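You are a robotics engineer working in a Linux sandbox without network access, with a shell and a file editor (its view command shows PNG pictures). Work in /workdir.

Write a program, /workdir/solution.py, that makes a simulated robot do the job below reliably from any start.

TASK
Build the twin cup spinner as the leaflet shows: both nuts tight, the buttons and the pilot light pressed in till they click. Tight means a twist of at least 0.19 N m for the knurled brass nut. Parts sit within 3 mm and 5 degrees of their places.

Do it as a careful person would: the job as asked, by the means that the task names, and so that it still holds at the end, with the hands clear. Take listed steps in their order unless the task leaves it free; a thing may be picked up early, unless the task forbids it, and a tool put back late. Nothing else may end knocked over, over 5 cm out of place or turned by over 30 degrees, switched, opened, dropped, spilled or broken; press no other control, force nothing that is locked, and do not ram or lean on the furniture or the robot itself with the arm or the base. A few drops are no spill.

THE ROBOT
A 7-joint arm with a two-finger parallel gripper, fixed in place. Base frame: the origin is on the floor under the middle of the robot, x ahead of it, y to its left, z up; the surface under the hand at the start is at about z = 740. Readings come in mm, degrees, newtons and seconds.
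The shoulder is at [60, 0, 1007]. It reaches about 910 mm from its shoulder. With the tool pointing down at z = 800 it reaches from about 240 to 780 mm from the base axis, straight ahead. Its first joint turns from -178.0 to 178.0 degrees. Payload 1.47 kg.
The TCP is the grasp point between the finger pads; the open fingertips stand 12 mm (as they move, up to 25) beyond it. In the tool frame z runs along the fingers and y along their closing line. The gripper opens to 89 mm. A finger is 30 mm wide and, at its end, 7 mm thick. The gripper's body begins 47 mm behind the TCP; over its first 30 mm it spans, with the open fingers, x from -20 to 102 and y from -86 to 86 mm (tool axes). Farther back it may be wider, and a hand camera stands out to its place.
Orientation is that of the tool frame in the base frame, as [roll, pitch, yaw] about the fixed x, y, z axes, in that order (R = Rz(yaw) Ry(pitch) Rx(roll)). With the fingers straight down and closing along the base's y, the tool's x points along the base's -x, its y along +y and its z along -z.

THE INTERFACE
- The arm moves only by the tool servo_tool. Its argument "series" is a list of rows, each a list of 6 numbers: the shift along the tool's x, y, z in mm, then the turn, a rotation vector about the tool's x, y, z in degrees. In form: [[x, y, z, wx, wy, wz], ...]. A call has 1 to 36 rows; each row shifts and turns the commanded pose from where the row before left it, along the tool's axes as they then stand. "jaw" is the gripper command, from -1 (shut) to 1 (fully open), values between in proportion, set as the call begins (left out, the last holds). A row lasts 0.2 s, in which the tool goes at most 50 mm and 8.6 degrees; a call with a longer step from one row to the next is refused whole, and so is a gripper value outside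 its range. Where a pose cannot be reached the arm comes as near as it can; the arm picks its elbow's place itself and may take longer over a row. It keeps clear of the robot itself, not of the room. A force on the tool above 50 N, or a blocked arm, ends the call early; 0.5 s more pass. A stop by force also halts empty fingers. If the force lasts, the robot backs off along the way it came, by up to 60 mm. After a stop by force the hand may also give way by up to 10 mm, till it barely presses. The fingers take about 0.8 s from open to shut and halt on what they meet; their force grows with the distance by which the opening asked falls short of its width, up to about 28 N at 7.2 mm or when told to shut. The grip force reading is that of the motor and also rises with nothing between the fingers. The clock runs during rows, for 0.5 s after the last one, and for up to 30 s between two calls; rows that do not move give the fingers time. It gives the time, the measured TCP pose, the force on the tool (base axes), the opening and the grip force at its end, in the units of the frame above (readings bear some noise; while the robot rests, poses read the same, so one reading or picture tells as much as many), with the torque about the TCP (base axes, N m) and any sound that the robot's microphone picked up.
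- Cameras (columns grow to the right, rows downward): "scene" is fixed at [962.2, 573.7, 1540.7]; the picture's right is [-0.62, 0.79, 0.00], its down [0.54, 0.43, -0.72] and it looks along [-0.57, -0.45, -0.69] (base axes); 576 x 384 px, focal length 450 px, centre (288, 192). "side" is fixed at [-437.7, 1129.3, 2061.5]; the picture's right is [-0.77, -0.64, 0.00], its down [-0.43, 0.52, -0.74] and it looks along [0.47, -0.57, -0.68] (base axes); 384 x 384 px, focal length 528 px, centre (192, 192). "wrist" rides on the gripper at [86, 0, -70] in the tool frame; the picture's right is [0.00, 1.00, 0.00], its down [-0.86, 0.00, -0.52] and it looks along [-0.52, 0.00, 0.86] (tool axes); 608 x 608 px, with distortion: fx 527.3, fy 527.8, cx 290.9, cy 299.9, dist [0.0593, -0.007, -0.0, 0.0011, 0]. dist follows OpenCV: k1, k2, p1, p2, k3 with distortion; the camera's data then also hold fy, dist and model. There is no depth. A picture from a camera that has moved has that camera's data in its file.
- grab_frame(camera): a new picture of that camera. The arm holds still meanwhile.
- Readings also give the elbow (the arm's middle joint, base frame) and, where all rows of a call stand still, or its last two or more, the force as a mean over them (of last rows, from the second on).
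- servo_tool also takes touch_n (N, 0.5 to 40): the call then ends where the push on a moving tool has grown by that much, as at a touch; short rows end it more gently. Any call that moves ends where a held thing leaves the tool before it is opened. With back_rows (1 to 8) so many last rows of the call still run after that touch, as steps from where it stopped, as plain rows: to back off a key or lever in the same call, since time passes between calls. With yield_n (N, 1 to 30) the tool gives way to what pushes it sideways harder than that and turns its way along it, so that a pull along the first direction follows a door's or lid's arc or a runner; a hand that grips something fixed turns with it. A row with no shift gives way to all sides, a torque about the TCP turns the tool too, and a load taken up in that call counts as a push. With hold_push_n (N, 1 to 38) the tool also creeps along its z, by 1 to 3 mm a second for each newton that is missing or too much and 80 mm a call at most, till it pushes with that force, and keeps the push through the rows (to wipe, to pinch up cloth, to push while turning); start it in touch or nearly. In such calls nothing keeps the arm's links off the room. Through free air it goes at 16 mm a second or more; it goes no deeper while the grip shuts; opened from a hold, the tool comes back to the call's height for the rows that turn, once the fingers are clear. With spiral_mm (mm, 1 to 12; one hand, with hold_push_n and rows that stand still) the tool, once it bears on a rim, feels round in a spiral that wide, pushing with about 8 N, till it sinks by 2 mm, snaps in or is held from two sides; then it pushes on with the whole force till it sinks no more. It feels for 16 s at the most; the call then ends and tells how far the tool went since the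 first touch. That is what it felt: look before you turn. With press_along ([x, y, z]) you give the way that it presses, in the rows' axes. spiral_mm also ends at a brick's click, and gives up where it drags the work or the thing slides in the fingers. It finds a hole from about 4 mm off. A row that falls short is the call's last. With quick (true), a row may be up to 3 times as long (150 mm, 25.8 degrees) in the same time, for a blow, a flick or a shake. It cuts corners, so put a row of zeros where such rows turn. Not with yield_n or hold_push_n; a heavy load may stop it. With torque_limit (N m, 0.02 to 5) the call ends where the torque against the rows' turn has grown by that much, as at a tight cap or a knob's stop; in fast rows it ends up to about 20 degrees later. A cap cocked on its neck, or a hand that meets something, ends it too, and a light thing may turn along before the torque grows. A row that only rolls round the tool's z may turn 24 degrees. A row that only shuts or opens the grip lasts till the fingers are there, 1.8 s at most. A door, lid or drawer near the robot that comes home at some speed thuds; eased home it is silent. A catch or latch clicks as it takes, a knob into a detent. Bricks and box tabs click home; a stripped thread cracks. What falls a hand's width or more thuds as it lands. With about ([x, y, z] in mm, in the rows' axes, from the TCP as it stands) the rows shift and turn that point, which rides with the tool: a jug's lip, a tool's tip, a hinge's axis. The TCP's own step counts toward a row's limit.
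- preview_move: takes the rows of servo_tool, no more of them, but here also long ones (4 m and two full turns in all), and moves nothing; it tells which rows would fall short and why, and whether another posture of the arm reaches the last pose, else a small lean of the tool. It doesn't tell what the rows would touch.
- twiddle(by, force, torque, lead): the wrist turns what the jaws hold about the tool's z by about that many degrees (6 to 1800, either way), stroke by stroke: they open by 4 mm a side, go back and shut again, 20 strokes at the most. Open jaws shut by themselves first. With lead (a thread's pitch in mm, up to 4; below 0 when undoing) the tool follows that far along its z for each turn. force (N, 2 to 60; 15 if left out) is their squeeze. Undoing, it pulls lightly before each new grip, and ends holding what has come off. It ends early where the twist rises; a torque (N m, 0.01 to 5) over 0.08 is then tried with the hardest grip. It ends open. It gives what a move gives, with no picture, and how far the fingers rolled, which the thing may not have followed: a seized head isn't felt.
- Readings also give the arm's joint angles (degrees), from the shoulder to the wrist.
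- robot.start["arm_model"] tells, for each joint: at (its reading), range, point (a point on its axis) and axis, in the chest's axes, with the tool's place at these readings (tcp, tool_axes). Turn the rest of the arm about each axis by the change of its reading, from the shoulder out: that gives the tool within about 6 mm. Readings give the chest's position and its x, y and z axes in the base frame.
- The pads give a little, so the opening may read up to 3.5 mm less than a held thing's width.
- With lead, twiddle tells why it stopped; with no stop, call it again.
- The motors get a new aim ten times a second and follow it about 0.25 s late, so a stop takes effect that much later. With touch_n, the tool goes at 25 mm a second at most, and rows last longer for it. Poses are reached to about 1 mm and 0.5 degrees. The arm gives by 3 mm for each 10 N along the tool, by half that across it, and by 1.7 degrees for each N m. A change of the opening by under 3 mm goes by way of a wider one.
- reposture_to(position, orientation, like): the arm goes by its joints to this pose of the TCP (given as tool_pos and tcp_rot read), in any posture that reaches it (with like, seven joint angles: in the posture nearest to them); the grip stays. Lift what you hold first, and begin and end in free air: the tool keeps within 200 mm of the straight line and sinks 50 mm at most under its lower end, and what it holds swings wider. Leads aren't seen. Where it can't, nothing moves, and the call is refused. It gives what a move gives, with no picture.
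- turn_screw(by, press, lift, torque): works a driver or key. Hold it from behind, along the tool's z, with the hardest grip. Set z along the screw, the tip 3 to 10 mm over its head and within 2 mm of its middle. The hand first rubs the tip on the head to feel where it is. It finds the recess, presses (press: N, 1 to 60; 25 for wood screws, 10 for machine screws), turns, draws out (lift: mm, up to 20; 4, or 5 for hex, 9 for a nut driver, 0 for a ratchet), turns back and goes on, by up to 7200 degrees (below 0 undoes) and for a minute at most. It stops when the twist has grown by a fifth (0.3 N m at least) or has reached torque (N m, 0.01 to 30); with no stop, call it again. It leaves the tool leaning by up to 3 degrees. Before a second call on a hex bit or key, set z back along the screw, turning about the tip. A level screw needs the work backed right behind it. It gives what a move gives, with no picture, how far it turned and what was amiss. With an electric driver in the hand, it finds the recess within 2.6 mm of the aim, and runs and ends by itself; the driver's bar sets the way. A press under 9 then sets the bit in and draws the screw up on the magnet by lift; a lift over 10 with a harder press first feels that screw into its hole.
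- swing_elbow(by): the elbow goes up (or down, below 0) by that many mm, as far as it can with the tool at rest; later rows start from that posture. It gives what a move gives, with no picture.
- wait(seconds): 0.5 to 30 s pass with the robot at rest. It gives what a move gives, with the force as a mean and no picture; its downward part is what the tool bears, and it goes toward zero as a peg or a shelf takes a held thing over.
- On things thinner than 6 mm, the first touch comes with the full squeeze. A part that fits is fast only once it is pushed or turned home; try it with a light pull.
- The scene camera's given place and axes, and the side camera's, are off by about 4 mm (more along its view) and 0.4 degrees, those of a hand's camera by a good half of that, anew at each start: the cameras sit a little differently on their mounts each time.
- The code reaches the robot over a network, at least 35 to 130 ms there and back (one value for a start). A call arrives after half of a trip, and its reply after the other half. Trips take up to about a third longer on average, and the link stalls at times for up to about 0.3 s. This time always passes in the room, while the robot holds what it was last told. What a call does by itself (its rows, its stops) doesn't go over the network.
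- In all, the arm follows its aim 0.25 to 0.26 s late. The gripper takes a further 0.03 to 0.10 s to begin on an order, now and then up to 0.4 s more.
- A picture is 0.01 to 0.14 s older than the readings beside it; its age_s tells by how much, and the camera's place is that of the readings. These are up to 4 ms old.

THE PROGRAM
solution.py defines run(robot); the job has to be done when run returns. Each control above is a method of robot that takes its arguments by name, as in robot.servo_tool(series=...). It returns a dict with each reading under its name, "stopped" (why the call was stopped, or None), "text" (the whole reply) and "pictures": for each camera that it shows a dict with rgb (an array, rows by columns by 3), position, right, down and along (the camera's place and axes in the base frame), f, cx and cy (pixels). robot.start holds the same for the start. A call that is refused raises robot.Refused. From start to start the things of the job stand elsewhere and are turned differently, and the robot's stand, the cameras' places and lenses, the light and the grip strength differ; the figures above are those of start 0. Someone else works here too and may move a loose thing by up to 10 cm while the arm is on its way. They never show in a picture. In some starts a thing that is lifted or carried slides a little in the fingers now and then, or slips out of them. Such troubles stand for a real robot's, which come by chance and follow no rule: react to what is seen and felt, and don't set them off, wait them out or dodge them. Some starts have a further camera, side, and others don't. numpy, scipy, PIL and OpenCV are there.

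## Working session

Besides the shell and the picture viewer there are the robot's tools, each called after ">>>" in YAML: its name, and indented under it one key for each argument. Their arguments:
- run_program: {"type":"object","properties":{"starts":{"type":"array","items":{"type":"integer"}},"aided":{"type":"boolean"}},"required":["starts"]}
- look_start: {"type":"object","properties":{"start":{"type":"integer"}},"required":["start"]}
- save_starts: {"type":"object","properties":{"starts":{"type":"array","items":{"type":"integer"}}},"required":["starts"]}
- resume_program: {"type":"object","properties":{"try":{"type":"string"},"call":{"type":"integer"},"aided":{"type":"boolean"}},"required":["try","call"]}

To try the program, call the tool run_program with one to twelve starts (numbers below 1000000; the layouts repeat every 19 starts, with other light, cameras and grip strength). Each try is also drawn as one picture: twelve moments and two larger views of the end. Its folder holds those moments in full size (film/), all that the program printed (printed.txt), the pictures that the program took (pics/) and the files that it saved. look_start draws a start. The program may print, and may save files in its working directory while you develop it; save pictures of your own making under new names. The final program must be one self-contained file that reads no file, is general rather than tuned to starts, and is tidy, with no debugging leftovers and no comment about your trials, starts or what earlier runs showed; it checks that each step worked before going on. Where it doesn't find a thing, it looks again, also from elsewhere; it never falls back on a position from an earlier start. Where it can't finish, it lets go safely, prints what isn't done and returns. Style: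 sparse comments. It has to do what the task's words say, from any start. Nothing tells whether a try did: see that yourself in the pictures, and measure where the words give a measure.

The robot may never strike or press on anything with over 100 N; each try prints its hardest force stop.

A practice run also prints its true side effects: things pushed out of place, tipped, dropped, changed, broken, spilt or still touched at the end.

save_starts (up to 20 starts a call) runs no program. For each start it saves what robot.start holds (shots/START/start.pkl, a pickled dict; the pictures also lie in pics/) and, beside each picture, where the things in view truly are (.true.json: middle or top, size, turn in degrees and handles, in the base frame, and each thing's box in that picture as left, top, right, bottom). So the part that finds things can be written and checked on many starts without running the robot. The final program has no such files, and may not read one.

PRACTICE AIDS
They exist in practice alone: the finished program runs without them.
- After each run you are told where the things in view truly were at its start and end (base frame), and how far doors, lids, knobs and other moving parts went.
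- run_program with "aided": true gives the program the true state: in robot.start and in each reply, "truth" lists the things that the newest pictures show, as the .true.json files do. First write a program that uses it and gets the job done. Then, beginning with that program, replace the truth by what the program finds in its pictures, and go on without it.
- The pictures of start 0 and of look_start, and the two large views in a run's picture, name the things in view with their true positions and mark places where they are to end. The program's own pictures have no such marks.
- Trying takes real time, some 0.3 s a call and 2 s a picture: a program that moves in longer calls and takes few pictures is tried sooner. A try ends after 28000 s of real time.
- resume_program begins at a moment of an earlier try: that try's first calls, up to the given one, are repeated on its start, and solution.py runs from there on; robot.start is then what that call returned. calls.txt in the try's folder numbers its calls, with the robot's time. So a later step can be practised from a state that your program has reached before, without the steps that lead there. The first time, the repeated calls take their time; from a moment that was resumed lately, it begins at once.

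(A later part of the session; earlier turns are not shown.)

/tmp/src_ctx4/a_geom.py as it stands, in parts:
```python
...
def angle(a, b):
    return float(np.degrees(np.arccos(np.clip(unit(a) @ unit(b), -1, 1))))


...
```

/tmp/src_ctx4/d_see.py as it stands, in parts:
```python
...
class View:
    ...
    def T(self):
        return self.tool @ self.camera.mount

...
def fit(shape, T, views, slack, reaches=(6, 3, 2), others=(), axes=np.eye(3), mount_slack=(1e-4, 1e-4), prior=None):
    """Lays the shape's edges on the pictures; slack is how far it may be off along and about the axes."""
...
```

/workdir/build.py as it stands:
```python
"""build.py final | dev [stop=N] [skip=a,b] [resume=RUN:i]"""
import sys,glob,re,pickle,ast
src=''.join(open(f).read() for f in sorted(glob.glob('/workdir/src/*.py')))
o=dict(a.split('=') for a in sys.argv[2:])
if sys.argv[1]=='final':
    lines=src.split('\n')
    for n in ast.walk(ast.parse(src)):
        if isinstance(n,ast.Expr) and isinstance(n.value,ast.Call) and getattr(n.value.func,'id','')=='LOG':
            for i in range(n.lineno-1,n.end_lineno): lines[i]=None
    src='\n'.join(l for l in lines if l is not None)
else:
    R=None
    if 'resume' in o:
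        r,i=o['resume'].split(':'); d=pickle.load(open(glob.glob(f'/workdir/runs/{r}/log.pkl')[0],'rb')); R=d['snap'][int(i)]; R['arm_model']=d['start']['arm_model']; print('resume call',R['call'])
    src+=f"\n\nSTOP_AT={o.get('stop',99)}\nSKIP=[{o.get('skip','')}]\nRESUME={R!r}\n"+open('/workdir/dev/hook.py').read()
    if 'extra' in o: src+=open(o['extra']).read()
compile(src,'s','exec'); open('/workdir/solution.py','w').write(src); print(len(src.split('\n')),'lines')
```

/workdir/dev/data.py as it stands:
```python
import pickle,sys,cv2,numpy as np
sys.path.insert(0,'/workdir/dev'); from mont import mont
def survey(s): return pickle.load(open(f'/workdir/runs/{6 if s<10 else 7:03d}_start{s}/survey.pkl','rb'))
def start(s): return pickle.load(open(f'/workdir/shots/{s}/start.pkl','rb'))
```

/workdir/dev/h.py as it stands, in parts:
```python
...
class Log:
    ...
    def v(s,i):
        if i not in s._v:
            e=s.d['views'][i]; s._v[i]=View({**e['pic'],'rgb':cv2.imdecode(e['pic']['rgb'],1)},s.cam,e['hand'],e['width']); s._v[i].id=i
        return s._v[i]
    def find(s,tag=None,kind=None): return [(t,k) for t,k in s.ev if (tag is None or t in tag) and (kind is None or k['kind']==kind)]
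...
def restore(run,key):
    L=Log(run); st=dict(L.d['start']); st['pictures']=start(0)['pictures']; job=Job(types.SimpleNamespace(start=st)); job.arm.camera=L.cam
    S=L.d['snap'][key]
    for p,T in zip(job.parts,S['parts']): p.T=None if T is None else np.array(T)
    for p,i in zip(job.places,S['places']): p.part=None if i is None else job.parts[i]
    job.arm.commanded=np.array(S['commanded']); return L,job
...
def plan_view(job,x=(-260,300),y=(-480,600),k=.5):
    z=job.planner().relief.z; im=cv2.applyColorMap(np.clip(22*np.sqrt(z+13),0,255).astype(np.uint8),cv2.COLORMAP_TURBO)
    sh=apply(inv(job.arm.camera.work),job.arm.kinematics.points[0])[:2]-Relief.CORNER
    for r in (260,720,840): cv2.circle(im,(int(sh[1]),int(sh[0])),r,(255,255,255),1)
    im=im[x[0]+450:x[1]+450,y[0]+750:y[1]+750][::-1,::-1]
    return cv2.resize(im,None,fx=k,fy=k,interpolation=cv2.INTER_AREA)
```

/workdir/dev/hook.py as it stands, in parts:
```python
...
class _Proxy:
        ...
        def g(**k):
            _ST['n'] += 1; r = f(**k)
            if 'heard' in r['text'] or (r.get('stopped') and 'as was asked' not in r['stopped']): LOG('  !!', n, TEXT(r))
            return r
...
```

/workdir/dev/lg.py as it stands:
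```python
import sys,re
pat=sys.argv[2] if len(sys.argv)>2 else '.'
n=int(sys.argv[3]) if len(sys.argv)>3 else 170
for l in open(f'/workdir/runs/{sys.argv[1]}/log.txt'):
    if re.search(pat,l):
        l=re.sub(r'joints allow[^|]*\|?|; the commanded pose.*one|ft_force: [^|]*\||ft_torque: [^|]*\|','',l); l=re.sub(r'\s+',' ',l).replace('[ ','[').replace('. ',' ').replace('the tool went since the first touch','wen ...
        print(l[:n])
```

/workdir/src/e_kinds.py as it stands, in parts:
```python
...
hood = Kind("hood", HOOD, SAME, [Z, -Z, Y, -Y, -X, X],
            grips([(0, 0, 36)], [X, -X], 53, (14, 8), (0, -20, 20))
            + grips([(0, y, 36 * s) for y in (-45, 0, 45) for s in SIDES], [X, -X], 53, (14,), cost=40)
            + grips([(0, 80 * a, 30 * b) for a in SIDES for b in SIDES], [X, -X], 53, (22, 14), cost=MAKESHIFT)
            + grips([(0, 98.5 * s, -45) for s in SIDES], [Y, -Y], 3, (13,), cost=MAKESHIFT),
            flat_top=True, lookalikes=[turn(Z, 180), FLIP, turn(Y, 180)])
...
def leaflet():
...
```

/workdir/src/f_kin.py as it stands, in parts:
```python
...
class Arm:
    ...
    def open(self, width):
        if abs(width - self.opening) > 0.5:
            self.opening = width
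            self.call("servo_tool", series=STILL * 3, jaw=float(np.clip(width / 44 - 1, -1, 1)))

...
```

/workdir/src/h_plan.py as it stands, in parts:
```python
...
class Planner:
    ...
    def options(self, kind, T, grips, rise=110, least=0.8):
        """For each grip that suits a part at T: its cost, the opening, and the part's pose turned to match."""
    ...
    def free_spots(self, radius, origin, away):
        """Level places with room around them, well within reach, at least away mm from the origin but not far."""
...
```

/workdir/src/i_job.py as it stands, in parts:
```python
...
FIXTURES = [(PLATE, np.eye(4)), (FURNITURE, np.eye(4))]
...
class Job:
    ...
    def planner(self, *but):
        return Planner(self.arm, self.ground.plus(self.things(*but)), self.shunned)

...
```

```bash
cd /workdir && export OMP_NUM_THREADS=1 OPENBLAS_NUM_THREADS=1 && python3 - <<'E'
exec(open('/workdir/dev/h.py').read())
L,job=restore('012_start14',4); part=[p for p in job.parts if p.kind is hood][0]; place=job.places[4]; P=job.planner(part); every=dict(enumerate(hood.grips))
takes=P.options(hood,part.T,every); puts=P.options(hood,place.goal,{k:g for k,g in every.items() if g.cost<120},157,.3)
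f=lambda d:[(k,round(every[k].T[1,3]),round(angle(every[k].T[:3,2],-Z)*np.sign(every[k].T[0,2]))) for k in d]
print(sorted({x[1:] for x in f(takes)})); print(sorted({x[1:] for x in f(puts)}))
print(list(P.free_spots(103,part.T[:3,3],0)))
cv2.imwrite('/tmp/a.png',plan_view(job,y=(-600,680),k=.8))
E
python3 dev/lg.py 012_start17 '.' 170 | grep -B7 -A2 spiral
```

```text
[(-80, 0), (-76, 0), (-74, 0), (-43, 0), (-41, 0), (-39, 0), (-17, 0), (-16, 0), (-13, 0), (-10, 0), (-8, 0), (-4, 0), (-3, 0), (2, 0), (4, 0), (6, 0), (7, 0), (10, 0), (20, 0), (21, 0), (23, 0), (24, 0), (45, 0), (47, 0), (49, 0), (51, 0), (78, 0), (80, 0), (82, 0), (84, 0), (86, 0), (87, 0)]
[(-49, 0), (-47, 0), (-45, 0), (-24, 0), (-23, 0), (-21, 0), (-20, 0), (-10, 0), (-7, 0), (-4, 0), (-2, 0), (0, 0), (4, 0), (8, 0), (10, 0), (13, 0), (16, 0), (17, 0), (39, 0), (41, 0), (43, 0)]
[array([ 25., 280.,   0.]), array([-100.,  555.,  -12.]), array([-20., 555., -12.]), array([-60., 240.,   0.]), array([-150.,  375.,    0.]), array([-155.,  495.,  -12.]), array([ 60., 555., -12.]), array([-25., 350.,   0.])]
[170|334s] inspect motor [-130.1 -285.5 26.1 0 0 60 ] 0.70 14.62 [39, 40] 
[170|334s] plan motor True [-128.4 -282.6 55.7 -180 30 60 ] [-42 102.7 91.5 180 30 -90 ] 46 64.00 16.00 
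[174|338s] pregrasp [-0 0 -0.1 0 0.1 0 ] 0.87 [41] 
[176|341s] closed 45.90 46 [0.6 0.5 0 -0.1 -0.1 0.1] [-0.1, -0.2, 0.7] 
[179|346s] inhand [0.1 0 0 ] [-0.08 -0.04 0.11] 0.81 45.90 [42] 
[184|355s] inhand [0 0.1 -0 ] [0.34 0 -0.17] 0.61 45.90 [43] 
[187|360s] lower [0.1 -0.13 10.06] [-0.2, -0.6, -1.1] True 
[188|383s] spiral [-1.32 -0.41 0.26] mean force: [1.37, -0.75, 4.35] | width: 45.9 | went: [-1.2, -1.2, 0.1] 
[192|387s] placed motor [-0.45 -0.08 -0.19] [0.5 1.64] 0.58 [44] 
[192|387s] ==== place 2 spacer tube robot time 329.30 [45.6, 14.2, 2.1, 117.4, 39.2, 53.3, 66.4] 
--
[266|503s] inspect hood [9.5 217.8 48.4 -0 0 -90 ] 0.86 29.69 [57, 58] 
[266|505s] plan hood True [9.5 217.8 92.6 -180 0 0 ] [0 124 99.2 180 0 0 ] 53 71.00 0.00 
[270|509s] pregrasp [-0.1 -0 -0 -0 -0.1 0 ] 0.89 [59] 
[272|512s] closed 52.80 53 [-0.1 0.4 -0.1 0.1 0.2 0 ] [0.4, 0.0, 0.5] 
[275|520s] inhand [-0.1 -0.3 0 ] [-0.18 -0 0.13] 0.63 52.80 [60] 
[279|529s] inhand [-0 -0 0.] [-0.1 0 0.01] 0.64 52.80 [61] 
[286|542s] lower [0.39 -0.18 18.05] [0.8, -0.2, -1.1] True 
[287|578s] spiral [-2.37 0.17 -0.65] mean force: [-1.1, -0.22, 3.84] | width: 52.8 | went: [-1.8, -2.2, -0.5] 
[291|584s] placed hood [-2 -0.16 -0.08] [2.01 0.38] 0.84 [62] 
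[291|584s] ==== place 5 nut robot time 530.70 [59.4, 22.3, 3.1, 99.3, -1.7, 58.1, 17.7] 
```

View /tmp/a.png

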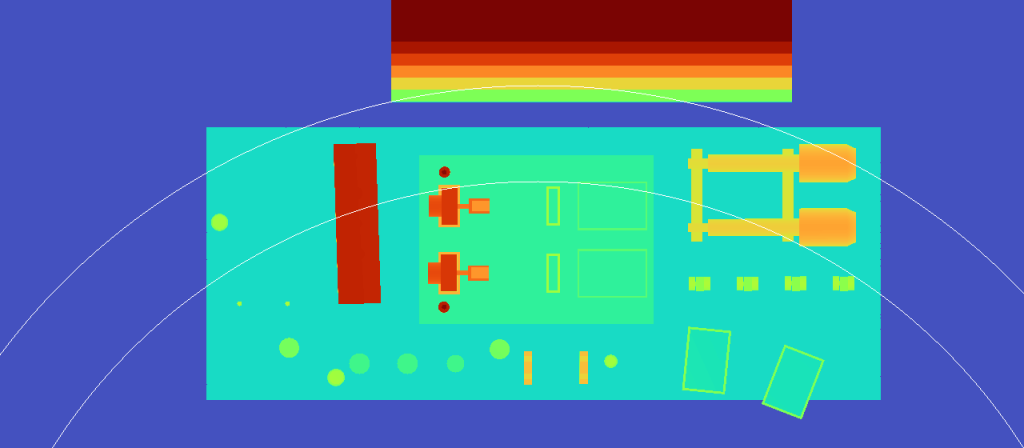

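```bash
cd /workdir && export OMP_NUM_THREADS=1 OPENBLAS_NUM_THREADS=1 && for r in 011_start0 011_start9 012_start16 012_start10; do python3 dev/lg.py $r '.' 130 | grep -B1 'placed hood'; done; python3 dev/lg.py 012_start17 '====|lower|press|twiddle|snap' 150 | awk '/place 5/{f=1} /place 10/{f=0} f' | grep -v '====' | cut -d' ' -f2-; python3 - <<'E'
exec(open('/workdir/dev/h.py').read())
ims=[]
for r in ('012_start17','012_start10','012_start16'):
    L=Log(r); k=L.find(['audit'])[-1][1]; vs=[L.v(i) for i in k['views']]; pl=leaflet(); out=[]
    for i in (4,5,6,7,8,9):
        oth=FIXTURES+[(p.kind.shape,p.T) for j,p in enumerate(pl) if j!=i]
        T=fit(pl[i].kind.shape,pl[i].T,vs,(2,2,2,1,1,3),(8,4,2),oth); out.append((T-pl[i].T)[:3,3].round(1).tolist())
    print(r,out); ims.append(vs[1].rgb[:,:,::-1])
cv2.imwrite('/tmp/a.png',cv2.resize(np.hstack(ims),None,fx=.8,fy=.8))
E
```

```text
[217|503s] lower [-1.42 0.15 2.16] [0.3, -0.3, -1.9] True 
[221|509s] placed hood [-1 0.32 -0.24] [1.08 0.07] 0.73 [50] 
[212|546s] lower [0.55 -0.44 -0.05] [0.9, -0.2, -0.7] True 
[216|550s] placed hood [0.88 -0.49 -0.22] [1.03 0.2 ] 0.82 [50] 
[292|591s] spiral [-0.02 -0.48 0.06] mean force: [-1.26, 0.32, 1.73] | width: 52.7 | went: [-1.5, -0.1, -18.3] | stopped in row 10
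[296|596s] placed hood [-0.38 -0.4 0.04] [0.56 0.31] 0.89 [61] 
[295|565s] lower [-1.06 -0.01 -0.17] [-0.3, -0.3, 0.3] True 
[299|568s] placed hood [-1.01 -0.34 -0.32] [1.11 0.23] 0.74 [62] 
lower [0.09 -0.16 -0.02] [1.3, 0.5, 0.7] True 
lower [-0.92 0.58 6.11] [-1.3, -1.5, 0.9] True 
twiddle [82.83 124.2 137.21] mean force: [-0.13, 0.0, -0.01] | width: 37.6 | fingers rolled: 1070.0 | strokes: 7 
twiddle [82.9 124.13 136.11] mean force: [-0.13, -0.17, -0.01] | width: 37.6 | fingers rolled: 890.0 | strokes: 6 
!! twiddle mean force: [-0.01, 0.04, -0.15] | width: 37.6 | fingers rolled: 208.0 | strokes: 4 | stopped: the twist at the wrist rose to t
twiddle [83.33 124.7 135.21] mean force: [-0.01, 0.04, -0.15] | width: 37.6 | fingers rolled: 208.0 | strokes: 4 | stopped: the twist at t
lower [-0.83 -0.28 6.2 ] [-1.2, -0.6, -0.1] True 
twiddle [-84.47 124.35 138.52] mean force: [0.04, 0.03, 0.15] | width: 37.6 | fingers rolled: 1060.0 | strokes: 7 
twiddle [-84.82 123.57 135.82] mean force: [0.14, 0.09, -0.04] | width: 37.6 | fingers rolled: 890.0 | strokes: 6 
!! twiddle mean force: [0.08, -0.07, 0.08] | width: 37.6 | fingers rolled: 234.0 | strokes: 4 | stopped: the twist at the wrist rose to th
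twiddle [-84.54 124.14 136.42] mean force: [0.08, -0.07, 0.08] | width: 37.6 | fingers rolled: 234.0 | strokes: 4 | stopped: the twist at 
!! twiddle mean force: [-0.01, -0.08, -0.12] | width: 36.5 | fingers rolled: 2.0 | strokes: 2 | stopped: the twist at the wrist rose to th
twiddle [-84.96 123.99 133.62] mean force: [-0.01, -0.08, -0.12] | width: 36.5 | fingers rolled: 2.0 | strokes: 2 | stopped: the twist at 
lower [0.52 -0.46 0.79] [-0.6, -0.5, 0.6] True 
!! servo_tool width: 0.1 | heard: snap | stopped in row 23: the force on the tool changed by as much as was asked; the commanded pose now 
press 16 [-0.1 0.16 0.94] width: 0.1 | heard: snap | stopped in row 23: the force on the tool changed by as much as was asked; the command
lower [0.6 0.21 0.83] [-0.3, -0.4, 1.5] True 
!! servo_tool width: 0.0 | heard: snap | stopped in row 23: the force on the tool changed by as much as was asked; the commanded pose now 
press 16 [0.3 -0.24 0.44] width: 0.0 | heard: snap | stopped in row 23: the force on the tool changed by as much as was asked; the command
lower [0.43 0.76 0.33] [0.3, -0.2, 0.9] True 
lower [0.05 -0.18 0.14] [-0.7, -0.1, 0.9] True 
lower [0.78 0.07 0.92] [-0.1, 0.0, 0.6] True 
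!! servo_tool width: 0.0 | heard: snap | stopped in row 24: the force on the tool changed by as much as was asked; the commanded pose now 
press 16 [0.42 0.21 0.44] width: 0.0 | heard: snap | stopped in row 24: the force on the tool changed by as much as was asked; the command
012_start17 [[-1.7, 0.2, -0.2], [-0.7, 0.5, -0.3], [-0.6, -0.4, -0.1], [-1.4, -0.0, -0.4], [-1.5, -0.3, -0.7], [-1.5, 0.1, -0.6]]
012_start10 [[-0.6, 0.5, -0.2], [-0.0, -0.1, -0.3], [0.5, -0.2, 0.2], [0.0, 0.0, 0.0], [-0.7, 0.5, -0.7], [-0.8, 0.3, -0.8]]
012_start16 [[-0.7, -0.3, -0.1], [-0.4, 0.3, -0.0], [-0.4, -0.1, -0.2], [-0.8, -0.7, -0.3], [-0.8, -0.4, -0.6], [-0.7, -0.6, -0.7]]
```

View /tmp/a.png

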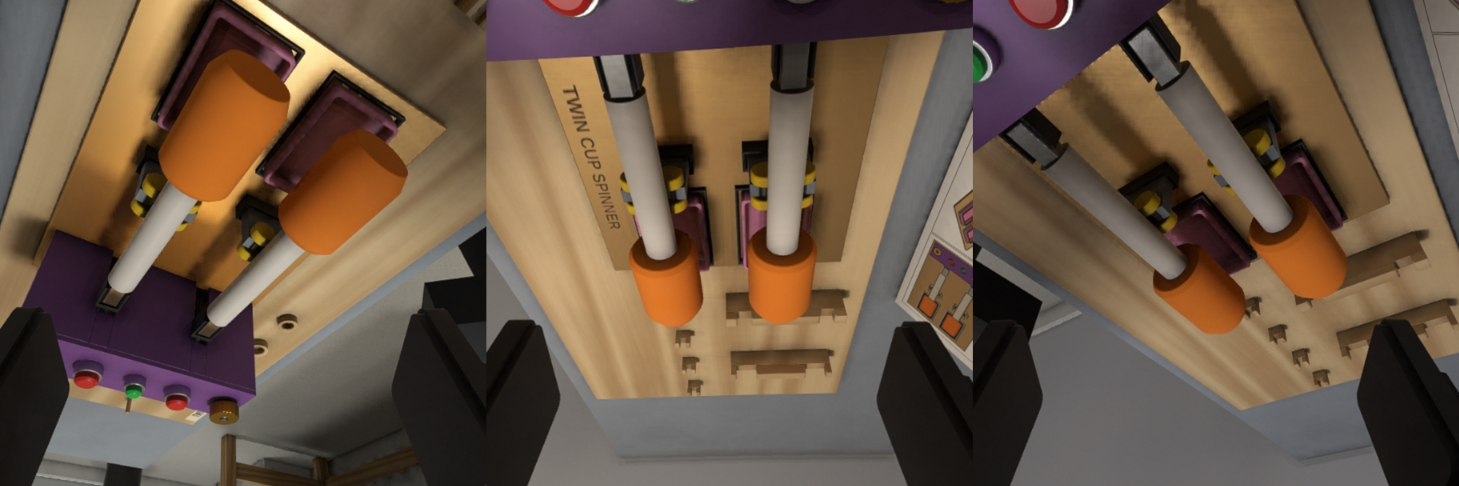

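```bash
cd /workdir && wc -l src/*.py build.py && cat src/h_plan.py
```

```text
   88 src/a_geom.py
  156 src/b_shape.py
   76 src/c_parts.py
  237 src/d_see.py
  163 src/e_kinds.py
  216 src/f_kin.py
  207 src/g_bench.py
  218 src/h_plan.py
  464 src/i_job.py
   17 build.py
 1842 total
# ---------------------------------------------------------------- planning

TUCKED = np.radians([np.nan, -25, 0, 128, 0, 77, np.nan])

Option = collections.namedtuple("Option", "cost opening T")
Move = collections.namedtuple("Move", "start grip opening target final")


class Planner:
    """Chooses grips, viewpoints and ways over a relief; shunned are tool poses that have led to trouble."""

    def __init__(self, arm, relief, shunned):
        self.arm, self.relief, self.shunned = arm, relief, shunned
        self.tight, self.easy, self.near, self.wide = (relief.grown(margin) for margin in (1, 4, 8, 20))

    def jaws(self, T, width, least):
        """The cost of having the hand at a pose, and the widest opening that it has room for."""
        if self.near.room(apply(T, PALM_SWEPT)) > 4:
            for cost, relief, play in ((0, self.easy, 18), (4, self.easy, 10), (12, self.easy, 6),
                                       (20, self.tight, 10), (32, self.tight, 6)):
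                play = min(play, 88 - round(width))
                if relief.room(apply(T, swept(round(width), play))) > least:
                    return cost, width + play
        return np.inf, 0

    def distrust(self, poses):
        return sum(50 * (norm((poses - T)[:, :3, 3], axis=1) < 30) * (norm((poses - T)[:, :3, :3], axis=(1, 2)) < 0.5)
                   for T in self.shunned)

    def rate(self, poses, widths, rise, least=0.8):
        """Costs (infinite where the hand cannot go) and openings for tool poses."""
        lean = np.degrees(np.arccos(np.clip(-poses[:, 2, 2], -1, 1)))
        slope = np.degrees(np.arcsin(np.clip(np.abs(poses[:, 2, 1]), 0, 1)))
        lowest = (poses[:, 2, 3] + fingertip(widths) * poses[:, 2, 2] - 15 * np.abs(poses[:, 2, 0])
                  - (widths / 2 + 7) * np.abs(poses[:, 2, 1]))
        costs, openings = np.full(len(poses), np.inf), np.zeros(len(poses))
        rows = np.flatnonzero((lean < 62) & (slope < 36) & (lowest > TABLE + least))
        if len(rows):
            q, reached = self.arm.solve(poses[rows])
            for nearby in (poses[rows] @ pose(-STANDOFF * Z), pose(rise * Z) @ poses[rows]):
                reached &= self.arm.solve(nearby, seed=q, spare=2)[1]
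            reached &= self.wide.room(self.arm.underside(q)) > 10
            for i, joints in zip(rows[reached], q[reached]):
                cost, openings[i] = self.jaws(poses[i], widths[i], least)
                costs[i] = cost + 0.5 * lean[i] + 0.5 * slope[i] + self.arm.kinematics.strain(joints)
        return costs + self.distrust(poses), openings

    def options(self, kind, T, grips, rise=110, least=0.8):
        """For each grip that suits a part at T: its cost, the opening, and the part's pose turned to match."""
        turned = np.array([T @ pose(R=S) for S in kind.turns])
        poses = np.array([turned @ grip.T for grip in grips.values()]).reshape(-1, 4, 4)
        widths = np.repeat([grip.width for grip in grips.values()], len(turned))
        costs, openings = (a.reshape(-1, len(turned)) for a in self.rate(poses, widths, rise, least))
        return {key: Option(row.min(), opening[row.argmin()], turned[row.argmin()])
                for key, row, opening in zip(grips, costs, openings) if row.min() < np.inf}

    def leeway(self):
        """How far level ground reaches around each place."""
        z = self.relief.z
        level = (cv2.morphologyEx(z, cv2.MORPH_GRADIENT, np.ones((3, 3))) < 0.5) & (z < 1)
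        level &= on_table(np.dstack(np.indices(z.shape)) + Relief.CORNER, 0)
        return Relief(cv2.distanceTransform(level.astype(np.uint8), cv2.DIST_L2, 5))

    def free_spots(self, radius, origin, away):
        """Level places with room around them, well within reach, at least away mm from the origin but not far."""
        spots = np.mgrid[-200:220:5, -500:620:5, 0:1].reshape(3, -1).T.astype(float)
        spots[:, 2], room = self.relief.under(spots), self.leeway.under(spots)
        air = Relief(cv2.distanceTransform((self.relief.z < 25).astype(np.uint8), cv2.DIST_L2, 5)).under(spots)
        reach, trip = (norm((spots - p)[:, :2], axis=1) for p in (self.arm.shoulder, origin))
        score = np.minimum(room, radius + 60) + 0.6 * np.minimum(air, 140) - 0.3 * np.abs(reach - 490) - 0.06 * trip
        score[(room < min(radius, 30) + 8) | (trip < away)] = -np.inf
        for _ in range(8):
            if score.max() > -np.inf:
                spot = spots[score.argmax()]
                yield spot
                score[norm(spots - spot, axis=1) < 80] = -np.inf

    @staticmethod
    def usable(kind, up, grips):
        """The grips that suit a part lying on open ground with this side up."""
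        ups = up @ kind.turns
        floor = (kind.shape.cloud @ up).min()

        def suits(grip):
            x, y, z, height = (ups @ grip.T[:3]).T
            palm = height - 47 * z + np.minimum(104 * x, -22 * x) - 86 * np.abs(y)
            tips = height + fingertip(grip.width) * z - 15 * np.abs(x) - (grip.width / 2 + 10) * np.abs(y)
            return np.any((z < -0.48) & (palm > floor + 4) & (tips > floor + 0.3))
        return {key: grip for key, grip in grips.items() if suits(grip)}

    def staging(self, kind, up, tilt, takes, onward, *whence):
        """A move to a free spot, where the part settles from a tilt with this side up, ready for an onward grip."""
        grips = self.usable(kind, tilt @ up, {key: kind.grips[key] for key in takes})
        grips = {key: grips[key] for key in best([(-takes[key].cost - grips[key].cost, key) for key in grips], 12)}
        onward, R = self.usable(kind, up, onward), swing(up, Z) @ tilt.T
        cloud = kind.shape.cloud @ R.T
        sink = (cloud[:, 2].min() - (kind.shape.cloud @ up).min()) * Z
        for spot in self.free_spots(norm(cloud[:, :2], axis=1).max(), *whence) if grips else ():
            moves, rated = [], []
            for S in SAME if kind.round and abs(R[2, 2]) > 0.99 else SPIN[::2]:
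                if self.leeway.under(spot + cloud @ S.T).min() > 7:
                    target = pose(spot - cloud[:, 2].min() * Z, S @ R)
                    puts = self.options(kind, target, grips, least=0.3)
                    costs = {key: takes[key].cost + puts[key].cost + grips[key].cost for key in puts}
                    moves += [(costs[key], key, puts[key].T, shifted(target @ pose(R=tilt), sink))
                              for key in sorted(costs, key=costs.get)[:1]]
            for cost, key, target, settled in sorted(moves, key=lambda row: row[0]):
                if len(rated) < 4:
                    further = [option.cost + onward[k].cost for k, option in self.options(kind, settled, onward).items()]
                    rated += [(-cost - min(further), (key, target))] if further else []
            if rated:
                return best(rated, 1)[0]
        return None

    def transfer(self, kind, T, place=None):
        """The next move that brings a part nearer to its place, or else out of the way."""
        def move(key, target, final):
            return Move(takes[key].T, every[key], takes[key].opening, target, final)

        onward = every = dict(enumerate(kind.grips))
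        takes = self.options(kind, T, every)
        if place and takes:
            fitting = {key: grip for key, grip in every.items()
                       if grip.cost < MAKESHIFT and (kind is not nut or grip.T[2, 2] < -0.9 and grip.cost < 6)}
            puts = self.options(kind, place.goal, fitting, place.entry + 45, least=0.3)
            for key in best([(-takes[key].cost - puts[key].cost - every[key].cost, key) for key in takes if key in puts], 1):
                return move(key, puts[key].T, True)
            onward = {key: every[key] for key in puts}
        rests = list(kind.rests)
        while rests and onward and takes:
            nearer = [up for up in rests if self.usable(kind, up, onward)]
            for tilt, up in itertools.product(kind.tilts, nearer):
                staged = self.staging(kind, up, tilt, takes, onward, T[:3, 3], 0 if place else 170)
                if staged:
                    return move(*staged, False)
            rests = [up for up in rests if not any(up is done for done in nearer)]
            onward = {key: grip for tilt, up in itertools.product(kind.tilts, nearer)
                      for key, grip in self.usable(kind, tilt @ up, every).items()}
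        return None

    def shoves(self, kind, T):
        """Strokes of the shut fingers against a part, each with where it should slide to, the most promising first."""
        cloud = kind.shape.cloud @ T[:3, :3].T
        spread = np.mean(norm(cloud[:, :2], axis=1) ** 2)
        beside = Planner(self.arm, self.relief.plus([(kind.shape, T)]), self.shunned)
        shares, found = (0, -0.75, 0.75) if kind.shape.radius > 30 else (0,), []
        for S, share, length in itertools.product(SPIN[::2], shares, (30, 40 + kind.shape.radius / 2)):
            ahead, aside, _ = (cloud @ S).T
            offset = share * (aside.max() if share > 0 else -aside.min())
            contact = T[:3, 3] + S @ (ahead[np.abs(aside - offset) < 10].min(), offset, 0)
            moved = T
            for _ in range(5):
                lever = np.cross(Z, apply(moved @ inv(T), contact) - moved[:3, 3])
                spin = length / 5 * lever @ S[:, 0] / (spread + lever @ lever)
                moved = pose(moved[:3, 3] + length / 5 * S[:, 0] - spin * lever, turn(Z, np.degrees(spin)) @ moved[:3, :3])
            if not on_table(moved[:3, 3], 25) or self.relief.room(apply(moved, kind.shape.cloud)) < -1.5:
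                continue
            strokes = []
            for facing in HALF:
                stroke = np.array([pose(contact + (s - 15) * S[:, 0], S @ facing @ FLIP) for s in np.linspace(-12, length, 5)])
                stroke[:, 2, 3] += 2 - min(self.easy.room(apply(at, swept(0, 6))) for at in stroke)
                cost = self.rate(stroke, np.zeros(5), STANDOFF)[0].max() + beside.rate(stroke[:1], np.zeros(1), STANDOFF)[0][0]
                if cost < np.inf and stroke[0, 2, 3] - fingertip(0) < T[2, 3] + cloud[:, 2].max() - 4:
                    strokes.append((-cost, stroke[[0, -1]]))
            promise = self.leeway.under(moved[:3, 3]) - 0.3 * abs(norm((moved[:3, 3] - self.arm.shoulder)[:2]) - 490)
            found += [(promise, (stroke, moved)) for stroke in best(strokes, 1)]
        return best(found, len(found))

    def headroom(self, relief, poses, q, load=()):
        hand = np.vstack([fingers(round(max(self.arm.width, 0))).edge[::2], PALM.cloud[::2], *load])
        points = hand @ poses[:, :3, :3].transpose(0, 2, 1) + poses[:, None, :3, 3]
        return min(relief.room(points).min(), relief.room(self.arm.underside(q)).min())

    def ladder(self, T, heights, seed):
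        """A pose raised to each of the heights, or as far as the arm reaches, with its joint angles."""
        poses = np.array([T] + [shifted(T, max(0, height - T[2, 3]) * Z) for height in heights])
        q, reached = self.arm.solve(poses, seed=seed, spare=1)
        return [(poses[k], q[k]) for k in np.cumsum(np.cumprod(reached[1:]))]

    def way(self, goal, load):
        """A pose over the start, and legs from there to one over the goal, along which the joints turn evenly."""
        arm, start = self.arm, self.arm.aim
        low = min(start[2, 3], goal[2, 3])
        if not load and norm((goal - start)[:2, 3]) > 200:
            low = max(low, 160)
        heights = low + np.array([0, 15, 30, 50, 70, 90, 110, 135, 160, 200, 250, 300])
        rungs = list(zip(self.ladder(start, heights, arm.joints), self.ladder(goal, heights, arm.solve([goal], spare=1)[0])))
        for relief, tuck, ((first, a), (last, b)) in itertools.product((self.wide, self.near), (0, 0.3, 1), rungs):
            stops = [a, *(q + tuck * np.nan_to_num(TUCKED - q) for q in (a, b) if tuck), b]
            q = np.vstack([np.linspace(p, n, 25 + 24 * int(np.degrees(abs(n[0] - p[0])) / 55))[1:] for p, n in zip(stops, stops[1:])])
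            across = inv(arm.camera.work) @ arm.kinematics.forward(q)[0]
            if self.headroom(relief, across, q, load) > 12:
                return first, np.array([*across[:-1], last]).reshape(-1, 24, 4, 4)
        raise Trouble("there is no free way")

    def viewpoint(self, target, distances, slants, earlier=(), radius=0):
        """A tool pose that shows the target, near the present one and from a side not yet seen."""
        mount, outward = self.arm.camera.mount, heading(target - self.arm.shoulder)
        rows = list(itertools.product(enumerate(distances), range(-150, 151, 30), (-14, 0, 15, 31, 48, 66)))
        poses = np.array([pose(target, turn(Z, outward + yaw) @ turn(Y, -pitch) @ FLIP)
                          @ pose(-mount[:3, 3] - distance * mount[:3, :3] @ (0, -0.1, 1)) for (_, distance), yaw, pitch in rows])
        q, reached = self.arm.solve(poses)
        eyes = (poses @ mount)[:, :3, 3]
        sights = unit(eyes - target)
        slant = np.degrees(np.arccos(sights[:, 2]))
        lines = target + sights[:, None] * np.arange(radius + 8, 160, 3)[:, None]
        cost = (np.array([12 * k for (k, _), _, _ in rows]) + np.degrees(np.abs(q - self.arm.joints)).max(1) / 8
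                + 1.5 * np.abs(slant - np.clip(slant, *slants)) + 80 * (self.near.room(lines) < 0) + self.distrust(poses))
        if earlier:
            cost -= [min(60, *(angle(sight, view.eye - target) for view in earlier))
                     + min(gap(T, view.tool)[1] for view in earlier) / 6 for sight, T in zip(sights, poses)]
        for i in np.flatnonzero(reached)[np.argsort(cost[reached])]:
            if self.headroom(self.wide, poses[i:i + 1], q[i:i + 1]) > 25:
                return poses[i]
        raise Trouble("there is no place to look from")
```

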